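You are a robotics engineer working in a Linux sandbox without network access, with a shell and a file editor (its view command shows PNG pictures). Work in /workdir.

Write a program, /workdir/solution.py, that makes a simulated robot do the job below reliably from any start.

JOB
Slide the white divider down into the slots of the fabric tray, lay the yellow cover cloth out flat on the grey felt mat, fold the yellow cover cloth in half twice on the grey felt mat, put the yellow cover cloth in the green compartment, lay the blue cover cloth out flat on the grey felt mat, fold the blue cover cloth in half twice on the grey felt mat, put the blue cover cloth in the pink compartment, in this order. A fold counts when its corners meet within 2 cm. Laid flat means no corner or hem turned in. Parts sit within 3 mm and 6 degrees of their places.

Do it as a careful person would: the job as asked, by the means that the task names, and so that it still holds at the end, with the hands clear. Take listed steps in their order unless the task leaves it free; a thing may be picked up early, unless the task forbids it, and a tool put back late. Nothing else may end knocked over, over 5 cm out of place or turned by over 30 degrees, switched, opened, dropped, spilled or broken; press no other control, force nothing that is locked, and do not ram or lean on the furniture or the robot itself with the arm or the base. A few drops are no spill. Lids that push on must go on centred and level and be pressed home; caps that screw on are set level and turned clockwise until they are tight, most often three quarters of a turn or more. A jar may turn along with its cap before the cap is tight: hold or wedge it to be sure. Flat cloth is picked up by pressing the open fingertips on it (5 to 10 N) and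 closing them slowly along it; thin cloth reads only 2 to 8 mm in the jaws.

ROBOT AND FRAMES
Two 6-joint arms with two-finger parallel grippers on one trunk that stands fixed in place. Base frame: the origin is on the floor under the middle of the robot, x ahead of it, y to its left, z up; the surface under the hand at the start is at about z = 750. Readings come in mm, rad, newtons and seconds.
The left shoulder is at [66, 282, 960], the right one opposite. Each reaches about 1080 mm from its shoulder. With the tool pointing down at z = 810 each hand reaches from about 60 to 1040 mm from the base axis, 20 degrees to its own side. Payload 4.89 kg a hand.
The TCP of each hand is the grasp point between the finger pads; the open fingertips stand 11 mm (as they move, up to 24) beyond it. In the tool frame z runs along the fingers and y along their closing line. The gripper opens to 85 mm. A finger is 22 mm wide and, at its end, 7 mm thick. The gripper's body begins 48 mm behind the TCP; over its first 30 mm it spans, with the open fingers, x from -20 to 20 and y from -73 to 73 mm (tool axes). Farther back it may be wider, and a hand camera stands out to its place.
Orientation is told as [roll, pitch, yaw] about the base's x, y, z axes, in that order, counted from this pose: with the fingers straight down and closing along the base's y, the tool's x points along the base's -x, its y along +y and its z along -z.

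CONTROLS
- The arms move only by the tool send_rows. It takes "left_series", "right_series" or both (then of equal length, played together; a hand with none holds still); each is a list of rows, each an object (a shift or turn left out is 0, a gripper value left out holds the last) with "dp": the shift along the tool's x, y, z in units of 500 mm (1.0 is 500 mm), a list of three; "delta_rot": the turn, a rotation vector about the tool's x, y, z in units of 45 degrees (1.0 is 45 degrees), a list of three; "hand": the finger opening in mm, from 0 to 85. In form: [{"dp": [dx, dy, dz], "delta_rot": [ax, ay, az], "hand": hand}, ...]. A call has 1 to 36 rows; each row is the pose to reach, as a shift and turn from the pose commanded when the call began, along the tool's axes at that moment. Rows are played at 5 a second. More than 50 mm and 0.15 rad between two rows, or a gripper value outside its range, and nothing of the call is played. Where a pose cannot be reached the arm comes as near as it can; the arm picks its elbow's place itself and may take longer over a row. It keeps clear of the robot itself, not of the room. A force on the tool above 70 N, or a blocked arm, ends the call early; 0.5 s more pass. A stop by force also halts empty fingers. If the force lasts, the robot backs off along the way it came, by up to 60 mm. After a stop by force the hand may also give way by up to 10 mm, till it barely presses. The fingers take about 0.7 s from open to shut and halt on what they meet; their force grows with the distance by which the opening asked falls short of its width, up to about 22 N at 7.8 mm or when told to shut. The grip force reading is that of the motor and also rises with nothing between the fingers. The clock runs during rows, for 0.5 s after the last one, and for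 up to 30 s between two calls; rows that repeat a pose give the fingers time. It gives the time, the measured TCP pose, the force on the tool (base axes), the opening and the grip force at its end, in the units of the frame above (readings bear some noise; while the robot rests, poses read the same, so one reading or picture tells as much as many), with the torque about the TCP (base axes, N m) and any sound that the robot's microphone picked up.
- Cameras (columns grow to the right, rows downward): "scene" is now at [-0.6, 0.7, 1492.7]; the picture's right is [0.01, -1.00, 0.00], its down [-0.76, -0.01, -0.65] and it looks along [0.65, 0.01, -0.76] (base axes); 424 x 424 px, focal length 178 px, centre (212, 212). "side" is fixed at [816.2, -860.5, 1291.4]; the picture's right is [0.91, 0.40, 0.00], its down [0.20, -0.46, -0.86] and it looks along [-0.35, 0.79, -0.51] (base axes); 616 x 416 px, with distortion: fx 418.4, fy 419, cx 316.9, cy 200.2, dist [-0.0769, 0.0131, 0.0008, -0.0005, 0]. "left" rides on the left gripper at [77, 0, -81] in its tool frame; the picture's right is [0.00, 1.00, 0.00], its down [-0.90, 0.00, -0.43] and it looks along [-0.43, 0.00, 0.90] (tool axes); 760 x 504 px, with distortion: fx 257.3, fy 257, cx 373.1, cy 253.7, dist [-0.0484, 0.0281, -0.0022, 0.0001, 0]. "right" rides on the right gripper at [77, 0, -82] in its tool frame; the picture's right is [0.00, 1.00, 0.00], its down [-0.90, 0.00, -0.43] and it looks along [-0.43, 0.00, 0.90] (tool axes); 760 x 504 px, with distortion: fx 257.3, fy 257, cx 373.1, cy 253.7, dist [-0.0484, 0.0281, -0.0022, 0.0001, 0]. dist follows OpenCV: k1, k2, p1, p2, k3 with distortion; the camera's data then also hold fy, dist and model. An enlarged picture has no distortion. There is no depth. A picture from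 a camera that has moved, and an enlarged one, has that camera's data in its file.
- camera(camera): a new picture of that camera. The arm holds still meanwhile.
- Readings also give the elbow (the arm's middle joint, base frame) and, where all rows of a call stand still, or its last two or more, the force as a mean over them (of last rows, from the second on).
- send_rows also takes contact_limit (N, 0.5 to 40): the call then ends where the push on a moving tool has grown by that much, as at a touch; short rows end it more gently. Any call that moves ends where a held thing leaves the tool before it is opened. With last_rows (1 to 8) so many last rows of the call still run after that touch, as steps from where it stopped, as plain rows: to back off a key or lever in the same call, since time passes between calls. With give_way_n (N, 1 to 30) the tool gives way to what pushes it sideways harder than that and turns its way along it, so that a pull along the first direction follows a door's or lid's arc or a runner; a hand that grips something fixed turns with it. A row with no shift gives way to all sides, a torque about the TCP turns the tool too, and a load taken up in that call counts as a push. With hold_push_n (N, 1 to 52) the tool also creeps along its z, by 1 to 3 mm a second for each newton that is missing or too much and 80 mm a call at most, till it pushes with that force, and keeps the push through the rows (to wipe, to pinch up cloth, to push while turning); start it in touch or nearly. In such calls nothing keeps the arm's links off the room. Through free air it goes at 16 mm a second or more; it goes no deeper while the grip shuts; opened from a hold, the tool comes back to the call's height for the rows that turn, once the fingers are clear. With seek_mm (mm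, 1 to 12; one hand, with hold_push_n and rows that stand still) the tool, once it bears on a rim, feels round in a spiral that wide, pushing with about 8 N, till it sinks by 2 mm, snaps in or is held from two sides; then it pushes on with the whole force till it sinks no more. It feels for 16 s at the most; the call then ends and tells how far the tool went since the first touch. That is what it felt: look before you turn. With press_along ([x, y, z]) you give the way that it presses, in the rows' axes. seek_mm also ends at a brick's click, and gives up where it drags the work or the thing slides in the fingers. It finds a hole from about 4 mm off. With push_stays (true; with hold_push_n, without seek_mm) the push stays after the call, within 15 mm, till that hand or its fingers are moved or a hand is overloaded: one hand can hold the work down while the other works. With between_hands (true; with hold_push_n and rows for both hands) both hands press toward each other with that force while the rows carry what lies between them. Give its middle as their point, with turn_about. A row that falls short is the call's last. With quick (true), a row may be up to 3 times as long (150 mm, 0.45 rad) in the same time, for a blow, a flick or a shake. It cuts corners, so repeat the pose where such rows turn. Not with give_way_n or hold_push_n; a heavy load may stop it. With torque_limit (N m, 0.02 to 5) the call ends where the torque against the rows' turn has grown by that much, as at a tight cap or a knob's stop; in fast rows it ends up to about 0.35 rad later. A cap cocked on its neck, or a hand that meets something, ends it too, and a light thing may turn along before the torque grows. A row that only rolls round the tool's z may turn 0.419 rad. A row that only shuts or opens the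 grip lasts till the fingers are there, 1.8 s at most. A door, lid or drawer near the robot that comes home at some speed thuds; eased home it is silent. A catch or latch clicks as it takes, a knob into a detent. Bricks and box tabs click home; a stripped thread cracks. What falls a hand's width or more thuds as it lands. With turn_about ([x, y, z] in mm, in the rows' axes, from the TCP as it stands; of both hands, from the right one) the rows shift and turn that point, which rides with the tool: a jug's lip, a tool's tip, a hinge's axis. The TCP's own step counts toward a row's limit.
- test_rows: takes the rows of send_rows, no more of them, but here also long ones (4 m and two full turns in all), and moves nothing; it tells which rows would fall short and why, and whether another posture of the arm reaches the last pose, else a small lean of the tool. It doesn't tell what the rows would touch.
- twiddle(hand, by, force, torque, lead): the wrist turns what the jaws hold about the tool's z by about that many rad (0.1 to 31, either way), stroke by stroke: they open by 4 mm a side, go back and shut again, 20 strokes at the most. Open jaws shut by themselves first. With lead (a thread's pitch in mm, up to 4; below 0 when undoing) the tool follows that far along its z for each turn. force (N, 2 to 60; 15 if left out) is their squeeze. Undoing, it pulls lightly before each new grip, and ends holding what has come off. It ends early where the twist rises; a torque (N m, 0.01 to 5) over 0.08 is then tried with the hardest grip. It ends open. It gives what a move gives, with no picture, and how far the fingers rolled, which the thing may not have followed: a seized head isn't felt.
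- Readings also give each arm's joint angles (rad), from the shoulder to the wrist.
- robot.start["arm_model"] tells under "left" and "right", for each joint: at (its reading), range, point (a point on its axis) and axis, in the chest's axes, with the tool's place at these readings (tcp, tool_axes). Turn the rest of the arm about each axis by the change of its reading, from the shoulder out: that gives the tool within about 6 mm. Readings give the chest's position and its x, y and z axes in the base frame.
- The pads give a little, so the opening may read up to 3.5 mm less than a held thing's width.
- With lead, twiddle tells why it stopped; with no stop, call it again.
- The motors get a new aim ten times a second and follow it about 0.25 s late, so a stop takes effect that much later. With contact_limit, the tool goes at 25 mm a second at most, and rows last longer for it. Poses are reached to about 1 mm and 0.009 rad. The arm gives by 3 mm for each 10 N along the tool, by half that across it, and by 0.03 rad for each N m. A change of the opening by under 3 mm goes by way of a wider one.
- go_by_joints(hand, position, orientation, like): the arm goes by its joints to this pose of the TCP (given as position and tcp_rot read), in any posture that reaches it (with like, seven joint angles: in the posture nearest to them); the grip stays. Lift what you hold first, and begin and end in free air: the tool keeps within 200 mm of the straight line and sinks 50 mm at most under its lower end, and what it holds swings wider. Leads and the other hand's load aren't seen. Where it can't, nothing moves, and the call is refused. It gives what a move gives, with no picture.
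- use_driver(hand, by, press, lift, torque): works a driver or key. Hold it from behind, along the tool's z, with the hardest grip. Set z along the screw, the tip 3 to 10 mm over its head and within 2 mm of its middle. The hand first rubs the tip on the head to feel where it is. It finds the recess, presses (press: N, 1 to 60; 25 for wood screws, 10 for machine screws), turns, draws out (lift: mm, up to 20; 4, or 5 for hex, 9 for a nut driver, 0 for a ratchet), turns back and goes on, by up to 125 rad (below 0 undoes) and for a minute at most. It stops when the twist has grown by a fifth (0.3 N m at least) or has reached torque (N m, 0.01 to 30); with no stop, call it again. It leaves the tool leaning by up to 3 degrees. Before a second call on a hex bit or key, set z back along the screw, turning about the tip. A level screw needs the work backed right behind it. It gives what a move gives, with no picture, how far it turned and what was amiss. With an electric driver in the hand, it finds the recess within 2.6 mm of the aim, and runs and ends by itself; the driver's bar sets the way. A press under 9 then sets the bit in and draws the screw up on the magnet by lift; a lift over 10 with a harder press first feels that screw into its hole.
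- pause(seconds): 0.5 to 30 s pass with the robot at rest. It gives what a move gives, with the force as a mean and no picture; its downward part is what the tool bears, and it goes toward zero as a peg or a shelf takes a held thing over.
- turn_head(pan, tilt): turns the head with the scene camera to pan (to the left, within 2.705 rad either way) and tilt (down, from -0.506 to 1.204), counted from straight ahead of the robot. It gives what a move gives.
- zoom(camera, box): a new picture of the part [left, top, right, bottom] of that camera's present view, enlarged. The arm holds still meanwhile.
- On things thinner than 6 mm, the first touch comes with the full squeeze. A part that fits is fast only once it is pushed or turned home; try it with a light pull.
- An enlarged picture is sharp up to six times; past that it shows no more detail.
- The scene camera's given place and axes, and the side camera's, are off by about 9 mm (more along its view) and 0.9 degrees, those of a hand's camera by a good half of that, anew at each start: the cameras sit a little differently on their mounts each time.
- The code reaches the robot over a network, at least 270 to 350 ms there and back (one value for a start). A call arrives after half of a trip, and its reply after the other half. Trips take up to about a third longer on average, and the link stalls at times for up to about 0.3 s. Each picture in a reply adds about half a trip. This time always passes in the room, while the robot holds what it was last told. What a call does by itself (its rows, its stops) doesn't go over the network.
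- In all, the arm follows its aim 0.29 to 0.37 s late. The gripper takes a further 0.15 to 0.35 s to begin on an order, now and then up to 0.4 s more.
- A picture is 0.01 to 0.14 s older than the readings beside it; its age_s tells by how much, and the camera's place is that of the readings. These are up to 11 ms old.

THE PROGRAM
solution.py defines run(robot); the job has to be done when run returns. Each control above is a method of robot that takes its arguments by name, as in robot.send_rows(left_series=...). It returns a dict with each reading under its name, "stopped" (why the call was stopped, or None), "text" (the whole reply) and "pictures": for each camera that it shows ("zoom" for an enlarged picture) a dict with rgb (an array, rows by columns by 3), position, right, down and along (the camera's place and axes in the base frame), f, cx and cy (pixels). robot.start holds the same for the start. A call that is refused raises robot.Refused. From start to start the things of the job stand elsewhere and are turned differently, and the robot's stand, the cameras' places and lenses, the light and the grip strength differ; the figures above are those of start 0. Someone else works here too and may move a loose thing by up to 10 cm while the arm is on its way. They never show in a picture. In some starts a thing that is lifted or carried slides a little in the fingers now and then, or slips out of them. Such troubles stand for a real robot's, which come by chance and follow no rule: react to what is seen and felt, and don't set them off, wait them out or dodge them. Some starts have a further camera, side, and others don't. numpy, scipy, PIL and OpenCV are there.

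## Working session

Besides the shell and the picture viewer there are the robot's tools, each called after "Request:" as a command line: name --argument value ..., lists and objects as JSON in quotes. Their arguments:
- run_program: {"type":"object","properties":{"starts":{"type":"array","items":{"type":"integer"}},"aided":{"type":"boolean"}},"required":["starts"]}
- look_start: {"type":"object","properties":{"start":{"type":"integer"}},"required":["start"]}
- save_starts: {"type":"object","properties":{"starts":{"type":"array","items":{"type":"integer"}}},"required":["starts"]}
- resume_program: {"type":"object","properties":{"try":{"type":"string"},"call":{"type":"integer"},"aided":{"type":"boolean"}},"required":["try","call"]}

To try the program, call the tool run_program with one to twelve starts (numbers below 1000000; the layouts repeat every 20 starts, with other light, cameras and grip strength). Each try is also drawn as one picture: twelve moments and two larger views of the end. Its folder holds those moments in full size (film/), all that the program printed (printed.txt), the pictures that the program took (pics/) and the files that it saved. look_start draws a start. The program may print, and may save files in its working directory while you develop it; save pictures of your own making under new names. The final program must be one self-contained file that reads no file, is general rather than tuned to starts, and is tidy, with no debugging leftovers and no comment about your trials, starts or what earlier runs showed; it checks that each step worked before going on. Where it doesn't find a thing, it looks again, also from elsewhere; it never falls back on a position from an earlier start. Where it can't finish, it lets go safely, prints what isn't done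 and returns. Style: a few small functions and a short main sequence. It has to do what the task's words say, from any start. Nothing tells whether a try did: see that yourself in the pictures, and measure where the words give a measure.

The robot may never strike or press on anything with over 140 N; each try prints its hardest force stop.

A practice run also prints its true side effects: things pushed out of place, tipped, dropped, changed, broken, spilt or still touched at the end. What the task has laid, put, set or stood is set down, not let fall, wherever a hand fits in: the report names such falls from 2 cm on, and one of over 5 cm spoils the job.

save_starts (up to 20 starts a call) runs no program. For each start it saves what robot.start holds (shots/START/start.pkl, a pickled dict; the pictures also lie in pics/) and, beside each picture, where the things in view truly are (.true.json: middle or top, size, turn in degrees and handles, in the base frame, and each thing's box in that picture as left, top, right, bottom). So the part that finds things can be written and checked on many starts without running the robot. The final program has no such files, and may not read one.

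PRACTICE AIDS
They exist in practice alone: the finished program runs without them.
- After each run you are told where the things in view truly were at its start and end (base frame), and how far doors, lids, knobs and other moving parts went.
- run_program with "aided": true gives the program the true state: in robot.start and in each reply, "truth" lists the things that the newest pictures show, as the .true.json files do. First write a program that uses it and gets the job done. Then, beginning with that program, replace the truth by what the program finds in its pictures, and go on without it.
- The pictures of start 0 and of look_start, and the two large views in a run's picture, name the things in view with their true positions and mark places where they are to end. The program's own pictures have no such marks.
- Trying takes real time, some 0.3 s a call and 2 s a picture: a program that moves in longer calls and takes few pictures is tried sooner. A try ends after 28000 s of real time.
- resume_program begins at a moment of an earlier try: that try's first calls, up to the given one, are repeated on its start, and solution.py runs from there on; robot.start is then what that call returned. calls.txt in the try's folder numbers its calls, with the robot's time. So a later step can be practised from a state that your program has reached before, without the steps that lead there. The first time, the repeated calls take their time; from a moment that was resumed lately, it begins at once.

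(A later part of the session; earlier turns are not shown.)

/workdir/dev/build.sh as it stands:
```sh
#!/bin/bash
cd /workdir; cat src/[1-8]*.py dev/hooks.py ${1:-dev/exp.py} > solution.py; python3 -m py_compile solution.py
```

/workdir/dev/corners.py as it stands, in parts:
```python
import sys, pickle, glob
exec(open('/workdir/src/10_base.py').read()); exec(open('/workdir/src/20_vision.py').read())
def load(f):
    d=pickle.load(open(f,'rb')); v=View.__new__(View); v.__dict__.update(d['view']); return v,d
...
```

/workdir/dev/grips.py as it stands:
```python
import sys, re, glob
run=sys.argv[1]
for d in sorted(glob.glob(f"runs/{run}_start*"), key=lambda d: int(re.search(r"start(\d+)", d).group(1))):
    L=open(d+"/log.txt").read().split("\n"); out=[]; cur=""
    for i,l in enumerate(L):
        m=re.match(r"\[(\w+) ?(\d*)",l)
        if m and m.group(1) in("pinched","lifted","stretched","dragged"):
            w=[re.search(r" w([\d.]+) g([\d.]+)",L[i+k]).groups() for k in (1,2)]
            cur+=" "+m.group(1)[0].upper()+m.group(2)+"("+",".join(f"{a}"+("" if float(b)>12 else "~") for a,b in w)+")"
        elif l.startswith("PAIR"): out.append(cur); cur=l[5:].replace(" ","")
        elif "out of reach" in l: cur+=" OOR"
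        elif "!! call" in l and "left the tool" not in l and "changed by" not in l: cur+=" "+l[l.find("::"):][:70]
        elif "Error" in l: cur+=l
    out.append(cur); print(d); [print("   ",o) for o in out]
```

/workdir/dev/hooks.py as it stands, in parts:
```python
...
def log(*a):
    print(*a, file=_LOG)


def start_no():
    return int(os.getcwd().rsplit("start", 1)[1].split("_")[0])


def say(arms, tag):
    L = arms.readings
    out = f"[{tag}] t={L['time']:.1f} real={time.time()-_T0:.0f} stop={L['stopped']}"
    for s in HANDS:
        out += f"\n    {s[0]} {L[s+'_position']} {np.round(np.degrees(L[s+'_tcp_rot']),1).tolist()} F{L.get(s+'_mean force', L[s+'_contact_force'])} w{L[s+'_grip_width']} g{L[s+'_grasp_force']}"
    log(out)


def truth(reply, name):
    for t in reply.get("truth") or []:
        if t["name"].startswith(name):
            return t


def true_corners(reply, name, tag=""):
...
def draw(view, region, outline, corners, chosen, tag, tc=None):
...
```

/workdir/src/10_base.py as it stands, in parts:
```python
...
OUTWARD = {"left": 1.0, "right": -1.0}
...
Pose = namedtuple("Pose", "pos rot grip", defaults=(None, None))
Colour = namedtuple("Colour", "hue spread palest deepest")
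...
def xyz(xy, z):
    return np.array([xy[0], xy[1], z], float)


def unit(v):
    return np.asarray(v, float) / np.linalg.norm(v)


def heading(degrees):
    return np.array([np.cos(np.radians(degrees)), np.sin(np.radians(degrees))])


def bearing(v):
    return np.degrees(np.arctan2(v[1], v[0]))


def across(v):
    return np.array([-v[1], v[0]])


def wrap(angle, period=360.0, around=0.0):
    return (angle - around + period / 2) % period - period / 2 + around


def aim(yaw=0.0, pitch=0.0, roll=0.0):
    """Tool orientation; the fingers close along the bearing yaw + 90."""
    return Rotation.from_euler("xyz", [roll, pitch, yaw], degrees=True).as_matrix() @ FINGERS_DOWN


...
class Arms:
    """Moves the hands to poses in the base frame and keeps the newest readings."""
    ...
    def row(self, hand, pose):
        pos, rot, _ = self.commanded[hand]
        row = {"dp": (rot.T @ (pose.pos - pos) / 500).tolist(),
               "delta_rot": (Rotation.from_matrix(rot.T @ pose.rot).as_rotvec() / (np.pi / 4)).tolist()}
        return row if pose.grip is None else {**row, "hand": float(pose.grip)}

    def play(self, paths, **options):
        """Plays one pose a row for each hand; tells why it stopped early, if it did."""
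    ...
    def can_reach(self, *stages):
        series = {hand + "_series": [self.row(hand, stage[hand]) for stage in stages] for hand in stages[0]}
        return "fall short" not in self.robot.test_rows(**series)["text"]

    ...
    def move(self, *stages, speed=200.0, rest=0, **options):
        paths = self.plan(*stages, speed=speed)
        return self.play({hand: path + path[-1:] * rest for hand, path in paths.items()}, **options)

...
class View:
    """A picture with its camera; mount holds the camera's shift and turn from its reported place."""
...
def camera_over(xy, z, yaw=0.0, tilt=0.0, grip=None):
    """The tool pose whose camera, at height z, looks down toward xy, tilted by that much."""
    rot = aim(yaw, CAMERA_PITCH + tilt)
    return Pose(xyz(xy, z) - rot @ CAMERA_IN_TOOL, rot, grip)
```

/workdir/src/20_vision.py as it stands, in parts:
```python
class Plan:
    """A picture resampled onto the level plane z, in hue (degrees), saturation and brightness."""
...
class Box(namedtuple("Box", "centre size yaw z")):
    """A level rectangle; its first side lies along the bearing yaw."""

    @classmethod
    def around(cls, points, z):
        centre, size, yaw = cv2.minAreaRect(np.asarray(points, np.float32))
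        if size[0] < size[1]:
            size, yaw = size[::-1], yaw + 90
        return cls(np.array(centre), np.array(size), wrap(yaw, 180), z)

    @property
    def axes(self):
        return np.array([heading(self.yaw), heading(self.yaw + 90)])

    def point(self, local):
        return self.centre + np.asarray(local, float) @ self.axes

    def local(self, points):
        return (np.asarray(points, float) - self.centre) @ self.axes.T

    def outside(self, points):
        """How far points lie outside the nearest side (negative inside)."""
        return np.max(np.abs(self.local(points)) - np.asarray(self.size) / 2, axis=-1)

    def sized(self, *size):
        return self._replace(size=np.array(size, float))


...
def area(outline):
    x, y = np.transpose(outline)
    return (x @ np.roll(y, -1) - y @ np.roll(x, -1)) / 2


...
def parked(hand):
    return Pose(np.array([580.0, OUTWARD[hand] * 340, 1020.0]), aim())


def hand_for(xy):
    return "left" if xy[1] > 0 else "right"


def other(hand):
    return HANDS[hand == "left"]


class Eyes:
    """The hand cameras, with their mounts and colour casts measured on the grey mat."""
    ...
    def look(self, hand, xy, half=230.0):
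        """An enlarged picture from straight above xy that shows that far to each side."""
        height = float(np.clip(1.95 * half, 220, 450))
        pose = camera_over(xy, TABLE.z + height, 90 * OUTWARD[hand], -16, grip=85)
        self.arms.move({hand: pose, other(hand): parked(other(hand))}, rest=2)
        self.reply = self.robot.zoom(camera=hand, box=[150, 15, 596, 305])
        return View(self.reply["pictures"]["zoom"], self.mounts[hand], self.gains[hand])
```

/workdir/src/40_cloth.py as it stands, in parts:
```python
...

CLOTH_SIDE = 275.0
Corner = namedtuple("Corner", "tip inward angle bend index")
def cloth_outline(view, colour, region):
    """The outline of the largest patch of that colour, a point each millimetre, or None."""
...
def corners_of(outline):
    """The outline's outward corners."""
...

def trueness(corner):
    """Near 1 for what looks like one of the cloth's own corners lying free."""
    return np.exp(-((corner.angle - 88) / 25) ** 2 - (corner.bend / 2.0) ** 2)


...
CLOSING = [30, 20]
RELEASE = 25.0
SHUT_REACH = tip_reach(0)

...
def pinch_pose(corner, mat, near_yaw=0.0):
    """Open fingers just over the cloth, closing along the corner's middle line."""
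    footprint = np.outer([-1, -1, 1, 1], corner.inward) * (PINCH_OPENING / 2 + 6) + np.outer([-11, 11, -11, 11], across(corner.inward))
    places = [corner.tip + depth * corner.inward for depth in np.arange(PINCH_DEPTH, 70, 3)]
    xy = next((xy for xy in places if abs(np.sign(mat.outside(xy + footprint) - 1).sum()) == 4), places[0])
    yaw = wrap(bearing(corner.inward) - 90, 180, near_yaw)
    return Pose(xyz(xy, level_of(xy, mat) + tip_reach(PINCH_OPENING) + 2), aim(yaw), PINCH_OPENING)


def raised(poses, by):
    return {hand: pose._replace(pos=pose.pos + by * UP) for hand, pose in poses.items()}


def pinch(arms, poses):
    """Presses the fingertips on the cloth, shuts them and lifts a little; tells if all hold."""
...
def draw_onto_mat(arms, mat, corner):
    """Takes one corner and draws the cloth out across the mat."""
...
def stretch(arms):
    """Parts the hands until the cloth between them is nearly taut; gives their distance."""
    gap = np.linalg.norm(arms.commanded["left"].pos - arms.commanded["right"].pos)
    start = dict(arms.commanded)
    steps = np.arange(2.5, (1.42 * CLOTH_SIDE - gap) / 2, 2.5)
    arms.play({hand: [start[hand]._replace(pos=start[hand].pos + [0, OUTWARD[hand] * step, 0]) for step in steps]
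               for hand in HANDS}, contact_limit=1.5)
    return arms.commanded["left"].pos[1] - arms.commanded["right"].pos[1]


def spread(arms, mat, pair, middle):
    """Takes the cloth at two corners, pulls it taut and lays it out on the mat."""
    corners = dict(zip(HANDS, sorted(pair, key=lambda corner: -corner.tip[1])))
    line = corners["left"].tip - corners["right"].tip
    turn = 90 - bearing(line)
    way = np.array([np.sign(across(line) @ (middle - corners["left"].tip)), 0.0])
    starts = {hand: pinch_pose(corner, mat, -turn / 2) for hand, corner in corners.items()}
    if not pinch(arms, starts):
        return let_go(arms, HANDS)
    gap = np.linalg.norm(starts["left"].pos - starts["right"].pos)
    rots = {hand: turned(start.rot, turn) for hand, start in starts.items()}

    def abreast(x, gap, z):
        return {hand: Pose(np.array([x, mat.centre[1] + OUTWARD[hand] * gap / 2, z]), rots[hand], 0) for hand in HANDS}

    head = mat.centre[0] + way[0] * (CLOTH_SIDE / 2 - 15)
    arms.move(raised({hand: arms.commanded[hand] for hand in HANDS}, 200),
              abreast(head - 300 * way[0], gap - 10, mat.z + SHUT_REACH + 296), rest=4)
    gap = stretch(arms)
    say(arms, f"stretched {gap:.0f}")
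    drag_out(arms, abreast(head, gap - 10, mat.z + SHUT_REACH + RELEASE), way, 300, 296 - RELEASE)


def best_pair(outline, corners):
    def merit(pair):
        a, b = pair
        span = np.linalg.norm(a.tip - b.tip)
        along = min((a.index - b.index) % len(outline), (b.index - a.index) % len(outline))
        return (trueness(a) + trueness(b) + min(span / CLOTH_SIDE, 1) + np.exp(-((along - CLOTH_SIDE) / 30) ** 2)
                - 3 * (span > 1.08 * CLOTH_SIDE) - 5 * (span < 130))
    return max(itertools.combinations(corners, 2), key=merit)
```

View /workdir/dev/m.png

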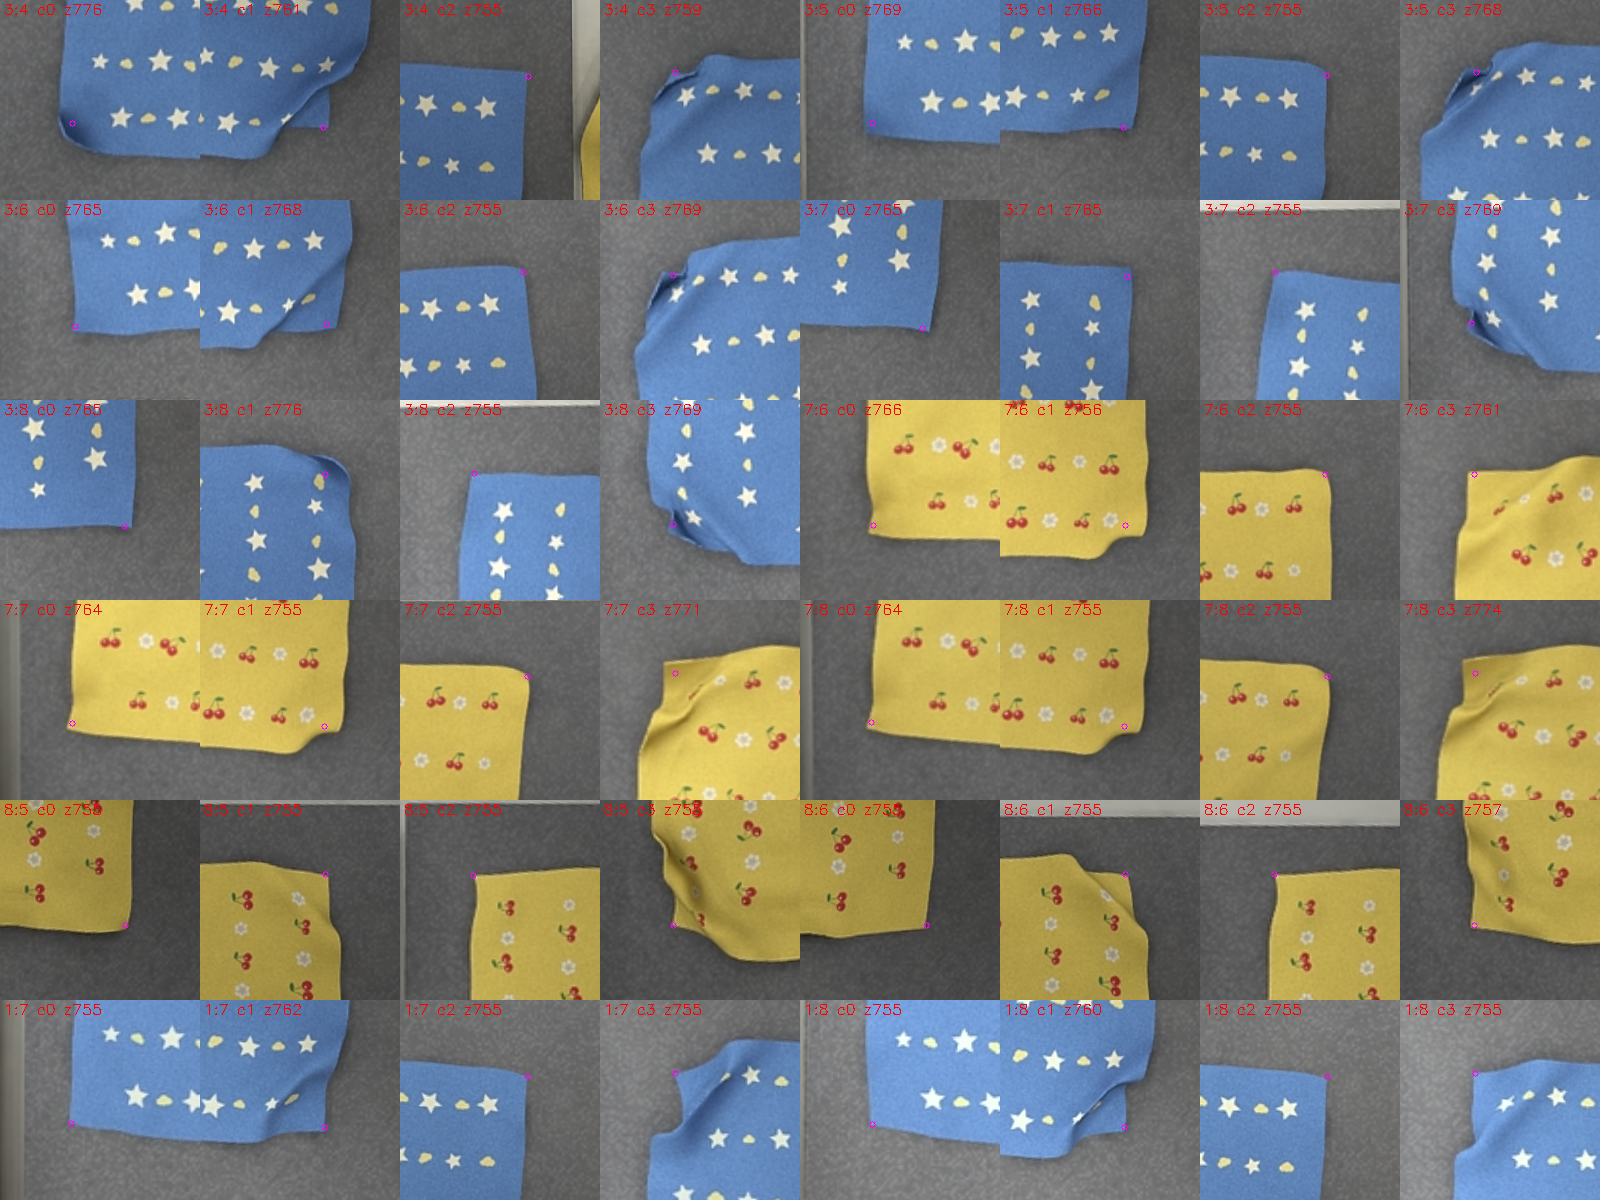

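```bash
cd /workdir; grep -n zoom runs/014_start3/calls.txt | head; cat >> dev/hooks.py <<'EOF'


_K = [0]
def closeups(a, name, tag, hand="right"):
    """Four corner crops from one overhead picture (nominal mount)."""
    a.move({hand: camera_over((625, -15), 1130, 90 * OUTWARD[hand], -16, grip=85), other(hand): parked(other(hand))}, rest=2)
    r = a.robot.zoom(camera=hand, box=[215, 30, 531, 300])
    tc = true_corners(r, name, tag)
    v = View(r["pictures"]["zoom"]); row = []
    for i, p in enumerate(tc):
        c = p[:2] + unit(tc[:, :2].mean(0) - p[:2]) * 25
        pl = Plan(v, Box(c, np.array([120., 120]), 0, 755), step=0.6)
        im = np.ascontiguousarray(np.clip(pl.rgb, 0, 255).astype(np.uint8)[:200, :200, ::-1])
        cv2.putText(im, f"{start_no()} {tag} c{i} z{p[2]:.0f}", (3, 14), 0, 0.5, (0, 0, 255), 1); row.append(im)
    _K[0] += 1
    cv2.imwrite(f"c{_K[0]:02d}.png", np.hstack(row))
    return tc
EOF
cat > dev/strips.py <<'EOF'
import sys, cv2, numpy as np
ims=[cv2.imread(f) for f in sys.argv[1:]]
if len(ims)%2: ims.append(ims[0]*0)
cv2.imwrite("dev/m.png",np.vstack([np.hstack(ims[i:i+2]) for i in range(0,len(ims),2)]))
EOF
cat > dev/exp2.py <<'EOF'

def wipe(a, tc, i, push, start=55, end=-35):
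    tip, mid = tc[i, :2], tc[:, :2].mean(0)
    inward = unit(mid - tip)
    hand = hand_for(tip + [0, 15]); holder = other(hand)
    rot = aim(wrap(bearing(inward) - 90, 180))
    hp = Pose(xyz(mid + 20 * inward, 754 + 27), aim(), 0)
    p = Pose(xyz(tip + start * inward, 754 + 27), rot, 0)
    a.move(raised({holder: hp, hand: p}, 60)); a.move({holder: hp})
    a.play({holder: [hp] * 3}, hold_push_n=15, push_stays=True)
    a.move({hand: p})
    a.play({hand: [p] * 3 + [p._replace(pos=xyz(tip + d * inward, p.pos[2])) for d in np.arange(start, end, -5)]}, hold_push_n=push)
    say(a, "wiped")
    a.move(raised(a.commanded, 60))

@guarded
def run(robot):
    a = Arms(robot)
    tc = closeups(a, "blue", "before")
    for push in (2, 6):
        for i in (0, 1, 3):
            wipe(a, tc, i, push)
            tc = closeups(a, "blue", f"w{i}/{push}")
EOF
dev/build.sh dev/exp2.py
```

```text
22:22 42.2 s zoom
33:33 81.1 s zoom
45:45 118.9 s zoom
57:57 164.3 s zoom
69:69 201.7 s zoom
81:81 243.6 s zoom
93:93 283.4 s zoom
105:105 322.8 s zoom
```

Request:
resume_program --try "014_start3" --call 56 --aided true

```text
start 3: the program ran to its end; ended at 283 s after 50 calls; force stops 0; side effects: none; picture: runs/015_start3/film.png
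truly, at the start (base frame, mm): white divider middle [711.0, -483.0, 779.0], turned 28.0 degrees; yellow cover cloth middle [556.0, 307.0, 767.0], its own corners [[517.0, 301.0, 752.0], [540.0, 397.0, 751.0], [505.0, 247.0, 774.0], [600.0, 181.0, 751.0]], 27% lying open; grey felt mat top [625.0, -15.0, 754.0], turned -90.0 degrees; green compartment top [723.0, -315.0, 757.0], turned -90.0 degrees; blue cover cloth middle [750.0, 308.0, 766.0], its own corners [[645.0, 335.0, 751.0], [712.0, 268.0, 751.0], [785.0, 182.0, 751.0], [804.0, 389.0, 751.0]], 35% lying open; pink compartment top [544.0, -315.0, 757.0], turned -90.0 degrees; fabric tray middle [633.0, -315.0, 770.0], turned -90.0 degrees; slotted stand middle [711.0, -483.0, 760.0], turned -62.0 degrees; light switch rocker middle [1036.0, 200.0, 1143.0], turned to 7.0 degrees (shut -7.0, open 7.0)
truly, at the end (base frame, mm): white divider middle [711.0, -483.0, 779.0], turned 28.0 degrees; yellow cover cloth middle [556.0, 307.0, 767.0], its own corners [[517.0, 301.0, 752.0], [540.0, 397.0, 751.0], [505.0, 247.0, 774.0], [600.0, 181.0, 751.0]], 27% lying open; grey felt mat top [625.0, -15.0, 754.0], turned -90.0 degrees; green compartment top [723.0, -315.0, 757.0], turned -90.0 degrees; blue cover cloth middle [690.0, 23.0, 757.0], its own corners [[815.0, -108.0, 765.0], [807.0, 147.0, 772.0], [556.0, 144.0, 755.0], [573.0, -107.0, 755.0]], 89% lying open; pink compartment top [544.0, -315.0, 757.0], turned -90.0 degrees; fabric tray middle [633.0, -315.0, 770.0], turned -90.0 degrees
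truly, parts that move: light switch rocker turns from -7 (shut) to 7 (open) degrees: 7 at the start, 7 to 7 on the way, 7 at the end; door lever turns from 0 (shut) to 40 (open) degrees: -0 at the start, -0 to -0 on the way, -0 at the end
```

```bash
cd /workdir; grep -v "^    [lr] " runs/015_start3/log.txt | cut -c1-170; python3 dev/strips.py runs/015_start3/c*.png
```

```text
   TRUTH before blue [[757, -134, 776], [770, 112, 761], [521, 149, 755], [512, -111, 759]] 0.95 top 776.0 sides [247, 252, 260, 247]
[wiped] t=180.2 real=496 stop=None
   TRUTH w0/2 blue [[773, -148, 765], [775, 110, 762], [523, 146, 755], [522, -115, 759]] 0.93 top 773.0 sides [258, 255, 261, 253]
[wiped] t=200.2 real=543 stop=None
   TRUTH w1/2 blue [[829, -76, 763], [812, 163, 764], [578, 176, 755], [567, -82, 760]] 0.88 top 776.0 sides [240, 235, 258, 262]
[wiped] t=218.7 real=599 stop=None
   TRUTH w3/2 blue [[783, -114, 765], [770, 123, 774], [547, 133, 755], [532, -122, 758]] 0.85 top 775.0 sides [238, 224, 255, 251]
[wiped] t=238.7 real=641 stop=None
   TRUTH w0/6 blue [[808, -125, 765], [776, 111, 774], [541, 128, 755], [562, -133, 759]] 0.86 top 774.0 sides [238, 236, 262, 246]
[wiped] t=259.1 real=685 stop=None
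   TRUTH w1/6 blue [[827, -97, 765], [812, 153, 766], [564, 159, 755], [577, -98, 767]] 0.91 top 773.0 sides [250, 248, 258, 250]
[wiped] t=277.8 real=736 stop=None
   TRUTH w3/6 blue [[815, -108, 765], [807, 147, 772], [556, 144, 755], [573, -107, 755]] 0.89 top 772.0 sides [255, 252, 252, 242]
```

View /workdir/dev/m.png

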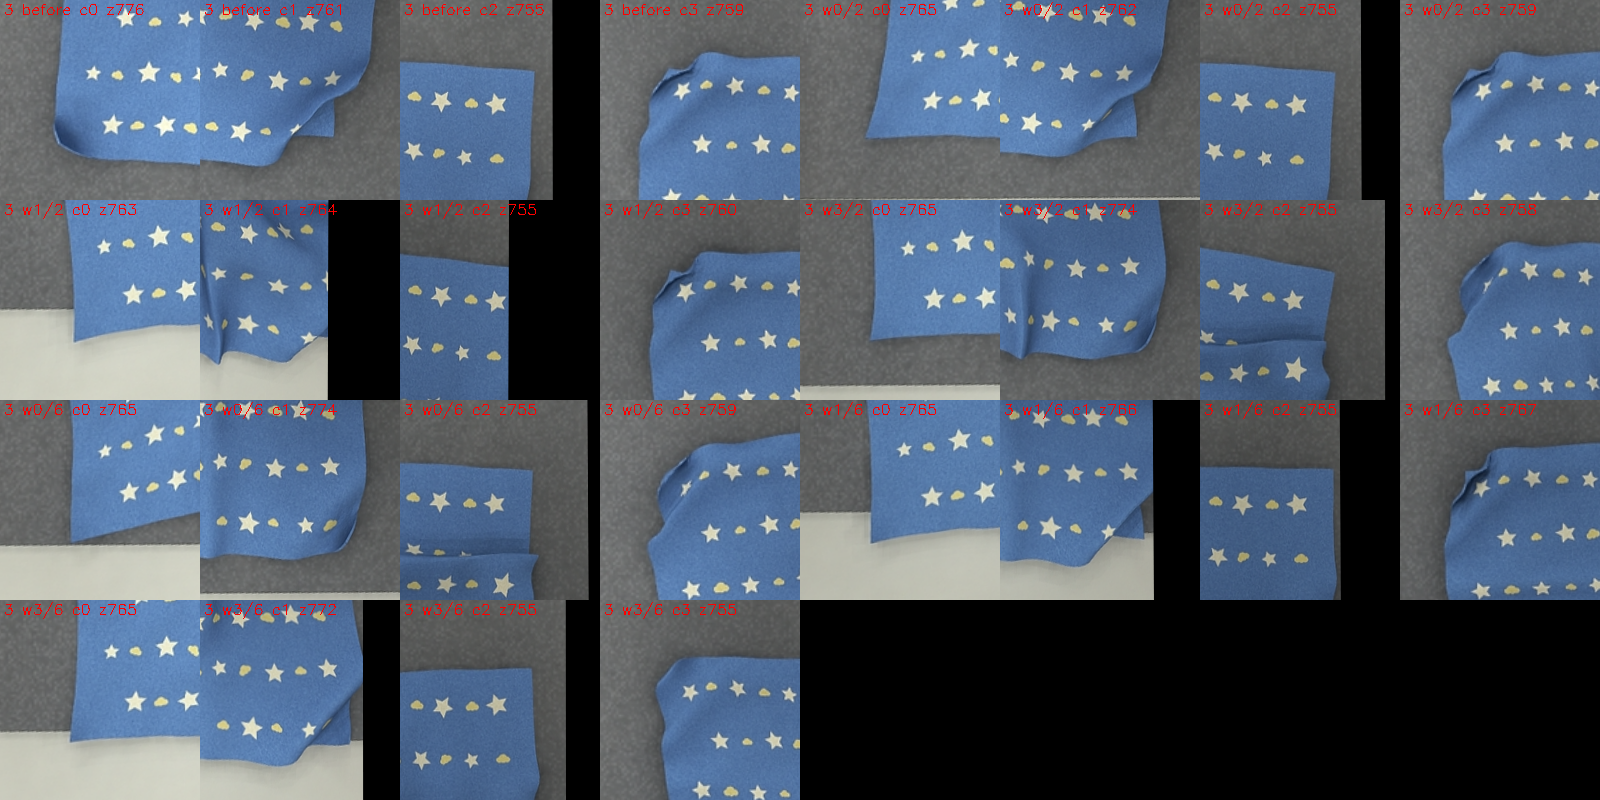

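```bash
cd /workdir; grep -A2 wiped runs/015_start3/log.txt | cut -c1-170; sed -n 57,75p runs/015_start3/calls.txt
```

```text
[wiped] t=180.2 real=496 stop=None
    l [627.4, 17.9, 778.9] [0.2, -0.1, 0.2] F[-4.8, 3.6, 15.3] w0.0 g21.2
    r [776.6, -156.3, 779.4] [0.1, 0.0, 40.2] F[-0.7, 1.8, 1.8] w0.1 g18.9
--
[wiped] t=200.2 real=543 stop=None
    l [795.0, 127.3, 781.0] [-0.7, 0.2, -48.8] F[-6.7, -6.1, 1.9] w0.0 g21.2
    r [635.3, -14.7, 779.0] [0.3, -0.7, 0.0] F[2.3, 1.8, 13.9] w0.0 g19.2
--
[wiped] t=218.7 real=599 stop=None
    l [710.0, 56.2, 779.1] [-0.6, 0.1, -0.1] F[-7.5, -6.3, 15.7] w0.0 g20.4
    r [548.9, -101.5, 780.4] [1.0, 0.1, -45.8] F[12.9, 11.6, 1.3] w0.0 g21.2
--
[wiped] t=238.7 real=641 stop=None
    l [642.8, 17.0, 779.0] [0.1, -0.1, -0.1] F[-3.2, 1.4, 15.3] w0.0 g21.2
    r [803.0, -132.4, 779.3] [0.2, -0.3, 46.3] F[-4.2, 3.6, 6.2] w0.1 g21.2
--
[wiped] t=259.1 real=685 stop=None
    l [795.9, 131.0, 780.8] [-0.4, -0.2, -42.1] F[-5.8, -8.8, 7.3] w0.0 g20.7
    r [658.7, -19.9, 779.0] [0.1, -0.2, 0.0] F[1.2, 1.2, 14.1] w0.0 g21.2
--
[wiped] t=277.8 real=736 stop=None
    l [708.7, 46.3, 778.9] [0.1, -0.1, -0.1] F[-4.6, 1.3, 15.0] w0.0 g20.8
    r [559.5, -117.4, 779.9] [0.4, -0.2, -42.6] F[1.9, 3.3, 5.3] w0.0 g20.5
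57 165.7 s send_rows
58 166.0 s zoom
59 171.1 s send_rows
60 172.4 s send_rows
61 173.9 s send_rows
62 175.1 s send_rows
63 180.2 s send_rows
64 181.5 s send_rows
65 186.8 s send_rows
66 187.1 s zoom
67 191.1 s send_rows
68 192.4 s send_rows
69 193.9 s send_rows
70 195.1 s send_rows
71 200.2 s send_rows
72 201.5 s send_rows
73 205.8 s send_rows
74 206.1 s zoom
75 209.5 s send_rows
```

View /workdir/runs/015_start3/film.png

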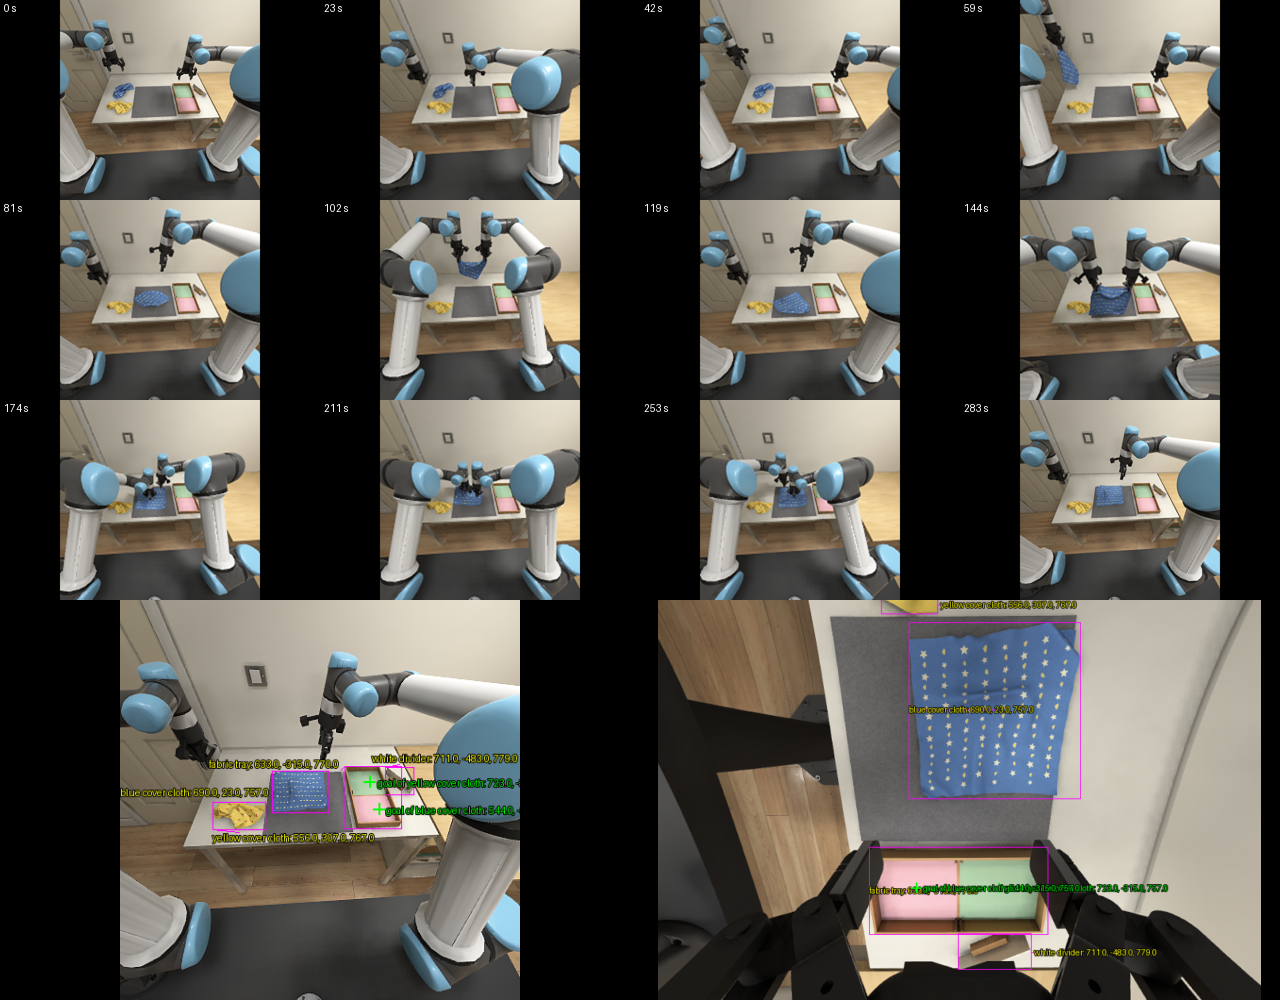

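```bash
cd /workdir; python3 - <<'EOF'
s=open('src/40_cloth.py').read()
s=s.replace("CLOTH_SIDE = 275.0","CLOTH_SIDE = 280.0")
s=s.replace("RELEASE = 25.0","RELEASE = 25.0\nSKEW = 0.0")
s=s.replace('''    footprint = np.outer([-1, -1, 1, 1], corner.inward) * (PINCH_OPENING / 2 + 6) + np.outer([-11, 11, -11, 11], across(corner.inward))
''','''    closing = heading(bearing(corner.inward) + SKEW)
    footprint = np.outer([-1, -1, 1, 1], closing) * (PINCH_OPENING / 2 + 6) + np.outer([-11, 11, -11, 11], across(closing))
''').replace("wrap(bearing(corner.inward) - 90, 180, near_yaw)","wrap(bearing(closing) - 90, 180, near_yaw)")
s=s.replace("np.arange(2.5, (1.42 * CLOTH_SIDE - gap) / 2, 2.5)","np.arange(2.5, max(330 - gap, 10) / 2, 2.5)")
a=s.index("def spread("); b=s.index("    if not pinch(arms, starts)")
s=s[:a]+'''def plan_spread(arms, mat, pairs):
    """The first pair of corners that the hands can take together: poses, turn to lie abreast."""
    for pair in pairs:
        pair = sorted(pair, key=lambda corner: -corner.tip[1])
        for left, right in (pair, pair[::-1]):
            turn = wrap(90 - bearing(left.tip - right.tip))
            starts = {"left": pinch_pose(left, mat, -turn / 2), "right": pinch_pose(right, mat, -turn / 2)}
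            if abs(turn) < 110 and arms.can_reach(raised(starts, 200), starts):
                return starts, turn, pair


def spread(arms, mat, starts, turn, middle):
    """Takes the cloth at two corners, pulls it taut and lays it out on the mat."""
    line = (starts["left"].pos - starts["right"].pos)[:2]
    way = np.array([np.sign(across(line) @ (middle - starts["left"].pos[:2])), 0.0])
'''+s[b:]
s=s.replace("def best_pair(","def ranked_pairs(").replace("return max(itertools.combinations(corners, 2), key=merit)","return sorted(itertools.combinations(corners, 2), key=merit, reverse=True)")
s=s.replace('''    gap = stretch(arms)
    say(arms, f"stretched {gap:.0f}")
''','''    gap = min(stretch(arms), 330)
    say(arms, f"stretched {gap:.0f}")
''')
s=s.replace('''def trueness(''','''def fit_box(outline, z):
    """The rectangle along which most of the outline runs."""
    def misfit(p):
        return Box(p[:2], p[2:4], p[4], z).outside(outline[::3])
    box = Box.around(outline, z)
    p = least_squares(misfit, np.r_[box.centre, box.size, box.yaw], loss="cauchy", f_scale=2.0).x
    return Box(p[:2], p[2:4], p[4], z)


def shortfalls(outline, box):
    """How far the outline stays from each corner of the rectangle."""
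    return np.linalg.norm(box.corners[:, None] - outline, axis=2).min(1)


def trueness(''')
open('src/40_cloth.py','w').write(s)
s=open('src/20_vision.py').read()
s=s.replace('''    def point(self, local):''','''    @property
    def corners(self):
        return self.point(np.array([[1, 1], [-1, 1], [-1, -1], [1, -1]]) * self.size / 2)

    def point(self, local):''')
open('src/20_vision.py','w').write(s)
EOF
cat > dev/exp.py <<'EOF'

COLOURS = {"yellow": Colour(48, 14, 0.36, 1.01), "blue": Colour(217, 25, 0.26, 1.01)}

@guarded
def run(robot):
    global PINCH_OPENING, PINCH_DEPTH, CLOSING, RELEASE, SKEW
    k = start_no()
    PINCH_DEPTH, PINCH_OPENING, SKEW = [(3, 30, 0), (10, 40, 0), (15, 44, 0), (22, 40, 90), (32, 40, 90), (15, 60, 90)][k // 2 % 6]
    CLOSING = list(np.arange(PINCH_OPENING - 10, 19, -10.))
    a = Arms(robot)
    eyes = Eyes(a)
    mat = eyes.mat
    name = ["yellow", "blue"][k % 2]
    xy = {"yellow": (556, 307), "blue": (750, 308)}[name]
    region = Box(np.array(xy, float), np.array([400., 400]), 0, 750)
    for attempt in range(3):
        view = eyes.look("left", xy, 200)
        o = cloth_outline(view, COLOURS[name], region); cs = corners_of(o)
        c = max((c for c in cs if mat.outside(c.tip) > 25), key=trueness)
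        draw_onto_mat(a, mat, c)
        if mat.outside(a.commanded["left"].pos[:2]) < 0: break
    for i in range(6):
        region = mat.sized(460, 460)
        view = eyes.look("right", mat.centre)
        o = cloth_outline(view, COLOURS[name], region); cs = corners_of(o)
        starts, turn, pair = plan_spread(a, mat, ranked_pairs(o, cs))
        tc = true_corners(eyes.reply, name, f"look {i}")
        draw(view, region, o, cs, pair, f"look {i} A={area(o)/1000:.1f}", tc)
        log("PAIR", [(int(c.angle), int(np.linalg.norm(tc[:, :2] - c.tip, axis=1).min())) for c in pair], truth(eyes.reply, name)["lies_open"])
        if area(o) > 68000:
            box = fit_box(o, mat.z)
            log("BOX", box.size.round(), shortfalls(o, box).round(), np.linalg.norm(box.corners[:, None] - tc[:, :2], axis=2).min(1).round())
        if i < 5:
            spread(a, mat, starts, turn, o.mean(0))
EOF
sed -i 's/        elif "out of reach" in l/        elif l.startswith("BOX"): cur+=" "+l.replace(". "," ").replace(".]","]")\n        elif "out of reach" in l/' dev/grips.py
dev/build.sh; python3 - <<'EOF'
import sys; sys.argv=['x']
import pickle,glob
for f in ('10_base','20_vision','40_cloth'): exec(open(f'/workdir/src/{f}.py').read())
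COL = {"y": Colour(48, 14, 0.36, 1.01), "b": Colour(217, 25, 0.26, 1.01)}
for k,n,c in ((3,6,'b'),(3,7,'b'),(7,7,'y'),(8,6,'y'),(1,8,'b'),(5,7,'y')):
    d=pickle.load(open(f'/workdir/runs/014_start{k}/v{n:02d}.pkl','rb')); v=View.__new__(View); v.__dict__.update(d['view'])
    o=cloth_outline(v,COL[c],Box(*d['region'])); b=fit_box(o,754); print(k,n,b.size.round(1),shortfalls(o,b).round(),np.linalg.norm(b.corners[:, None] - d['tc'][:, :2], axis=2).min(1).round())
EOF
```

```text
3 6 [277.3 275.4] [ 3. 15.  3. 23.] [ 7. 22.  6. 30.]
3 7 [276.7 277.7] [ 2.  2.  5. 21.] [ 7.  5.  7. 27.]
7 7 [279.4 276.2] [ 1. 18.  3. 13.] [ 3. 26.  8. 18.]
8 6 [276.4 273.9] [ 6.  9. 16.  7.] [ 8.  9. 16.  6.]
1 8 [277.  276.8] [ 4. 12. 10. 22.] [ 3. 13. 11. 24.]
5 7 [277.1 276. ] [15.  6. 19.  5.] [16.  6. 21.  6.]
```

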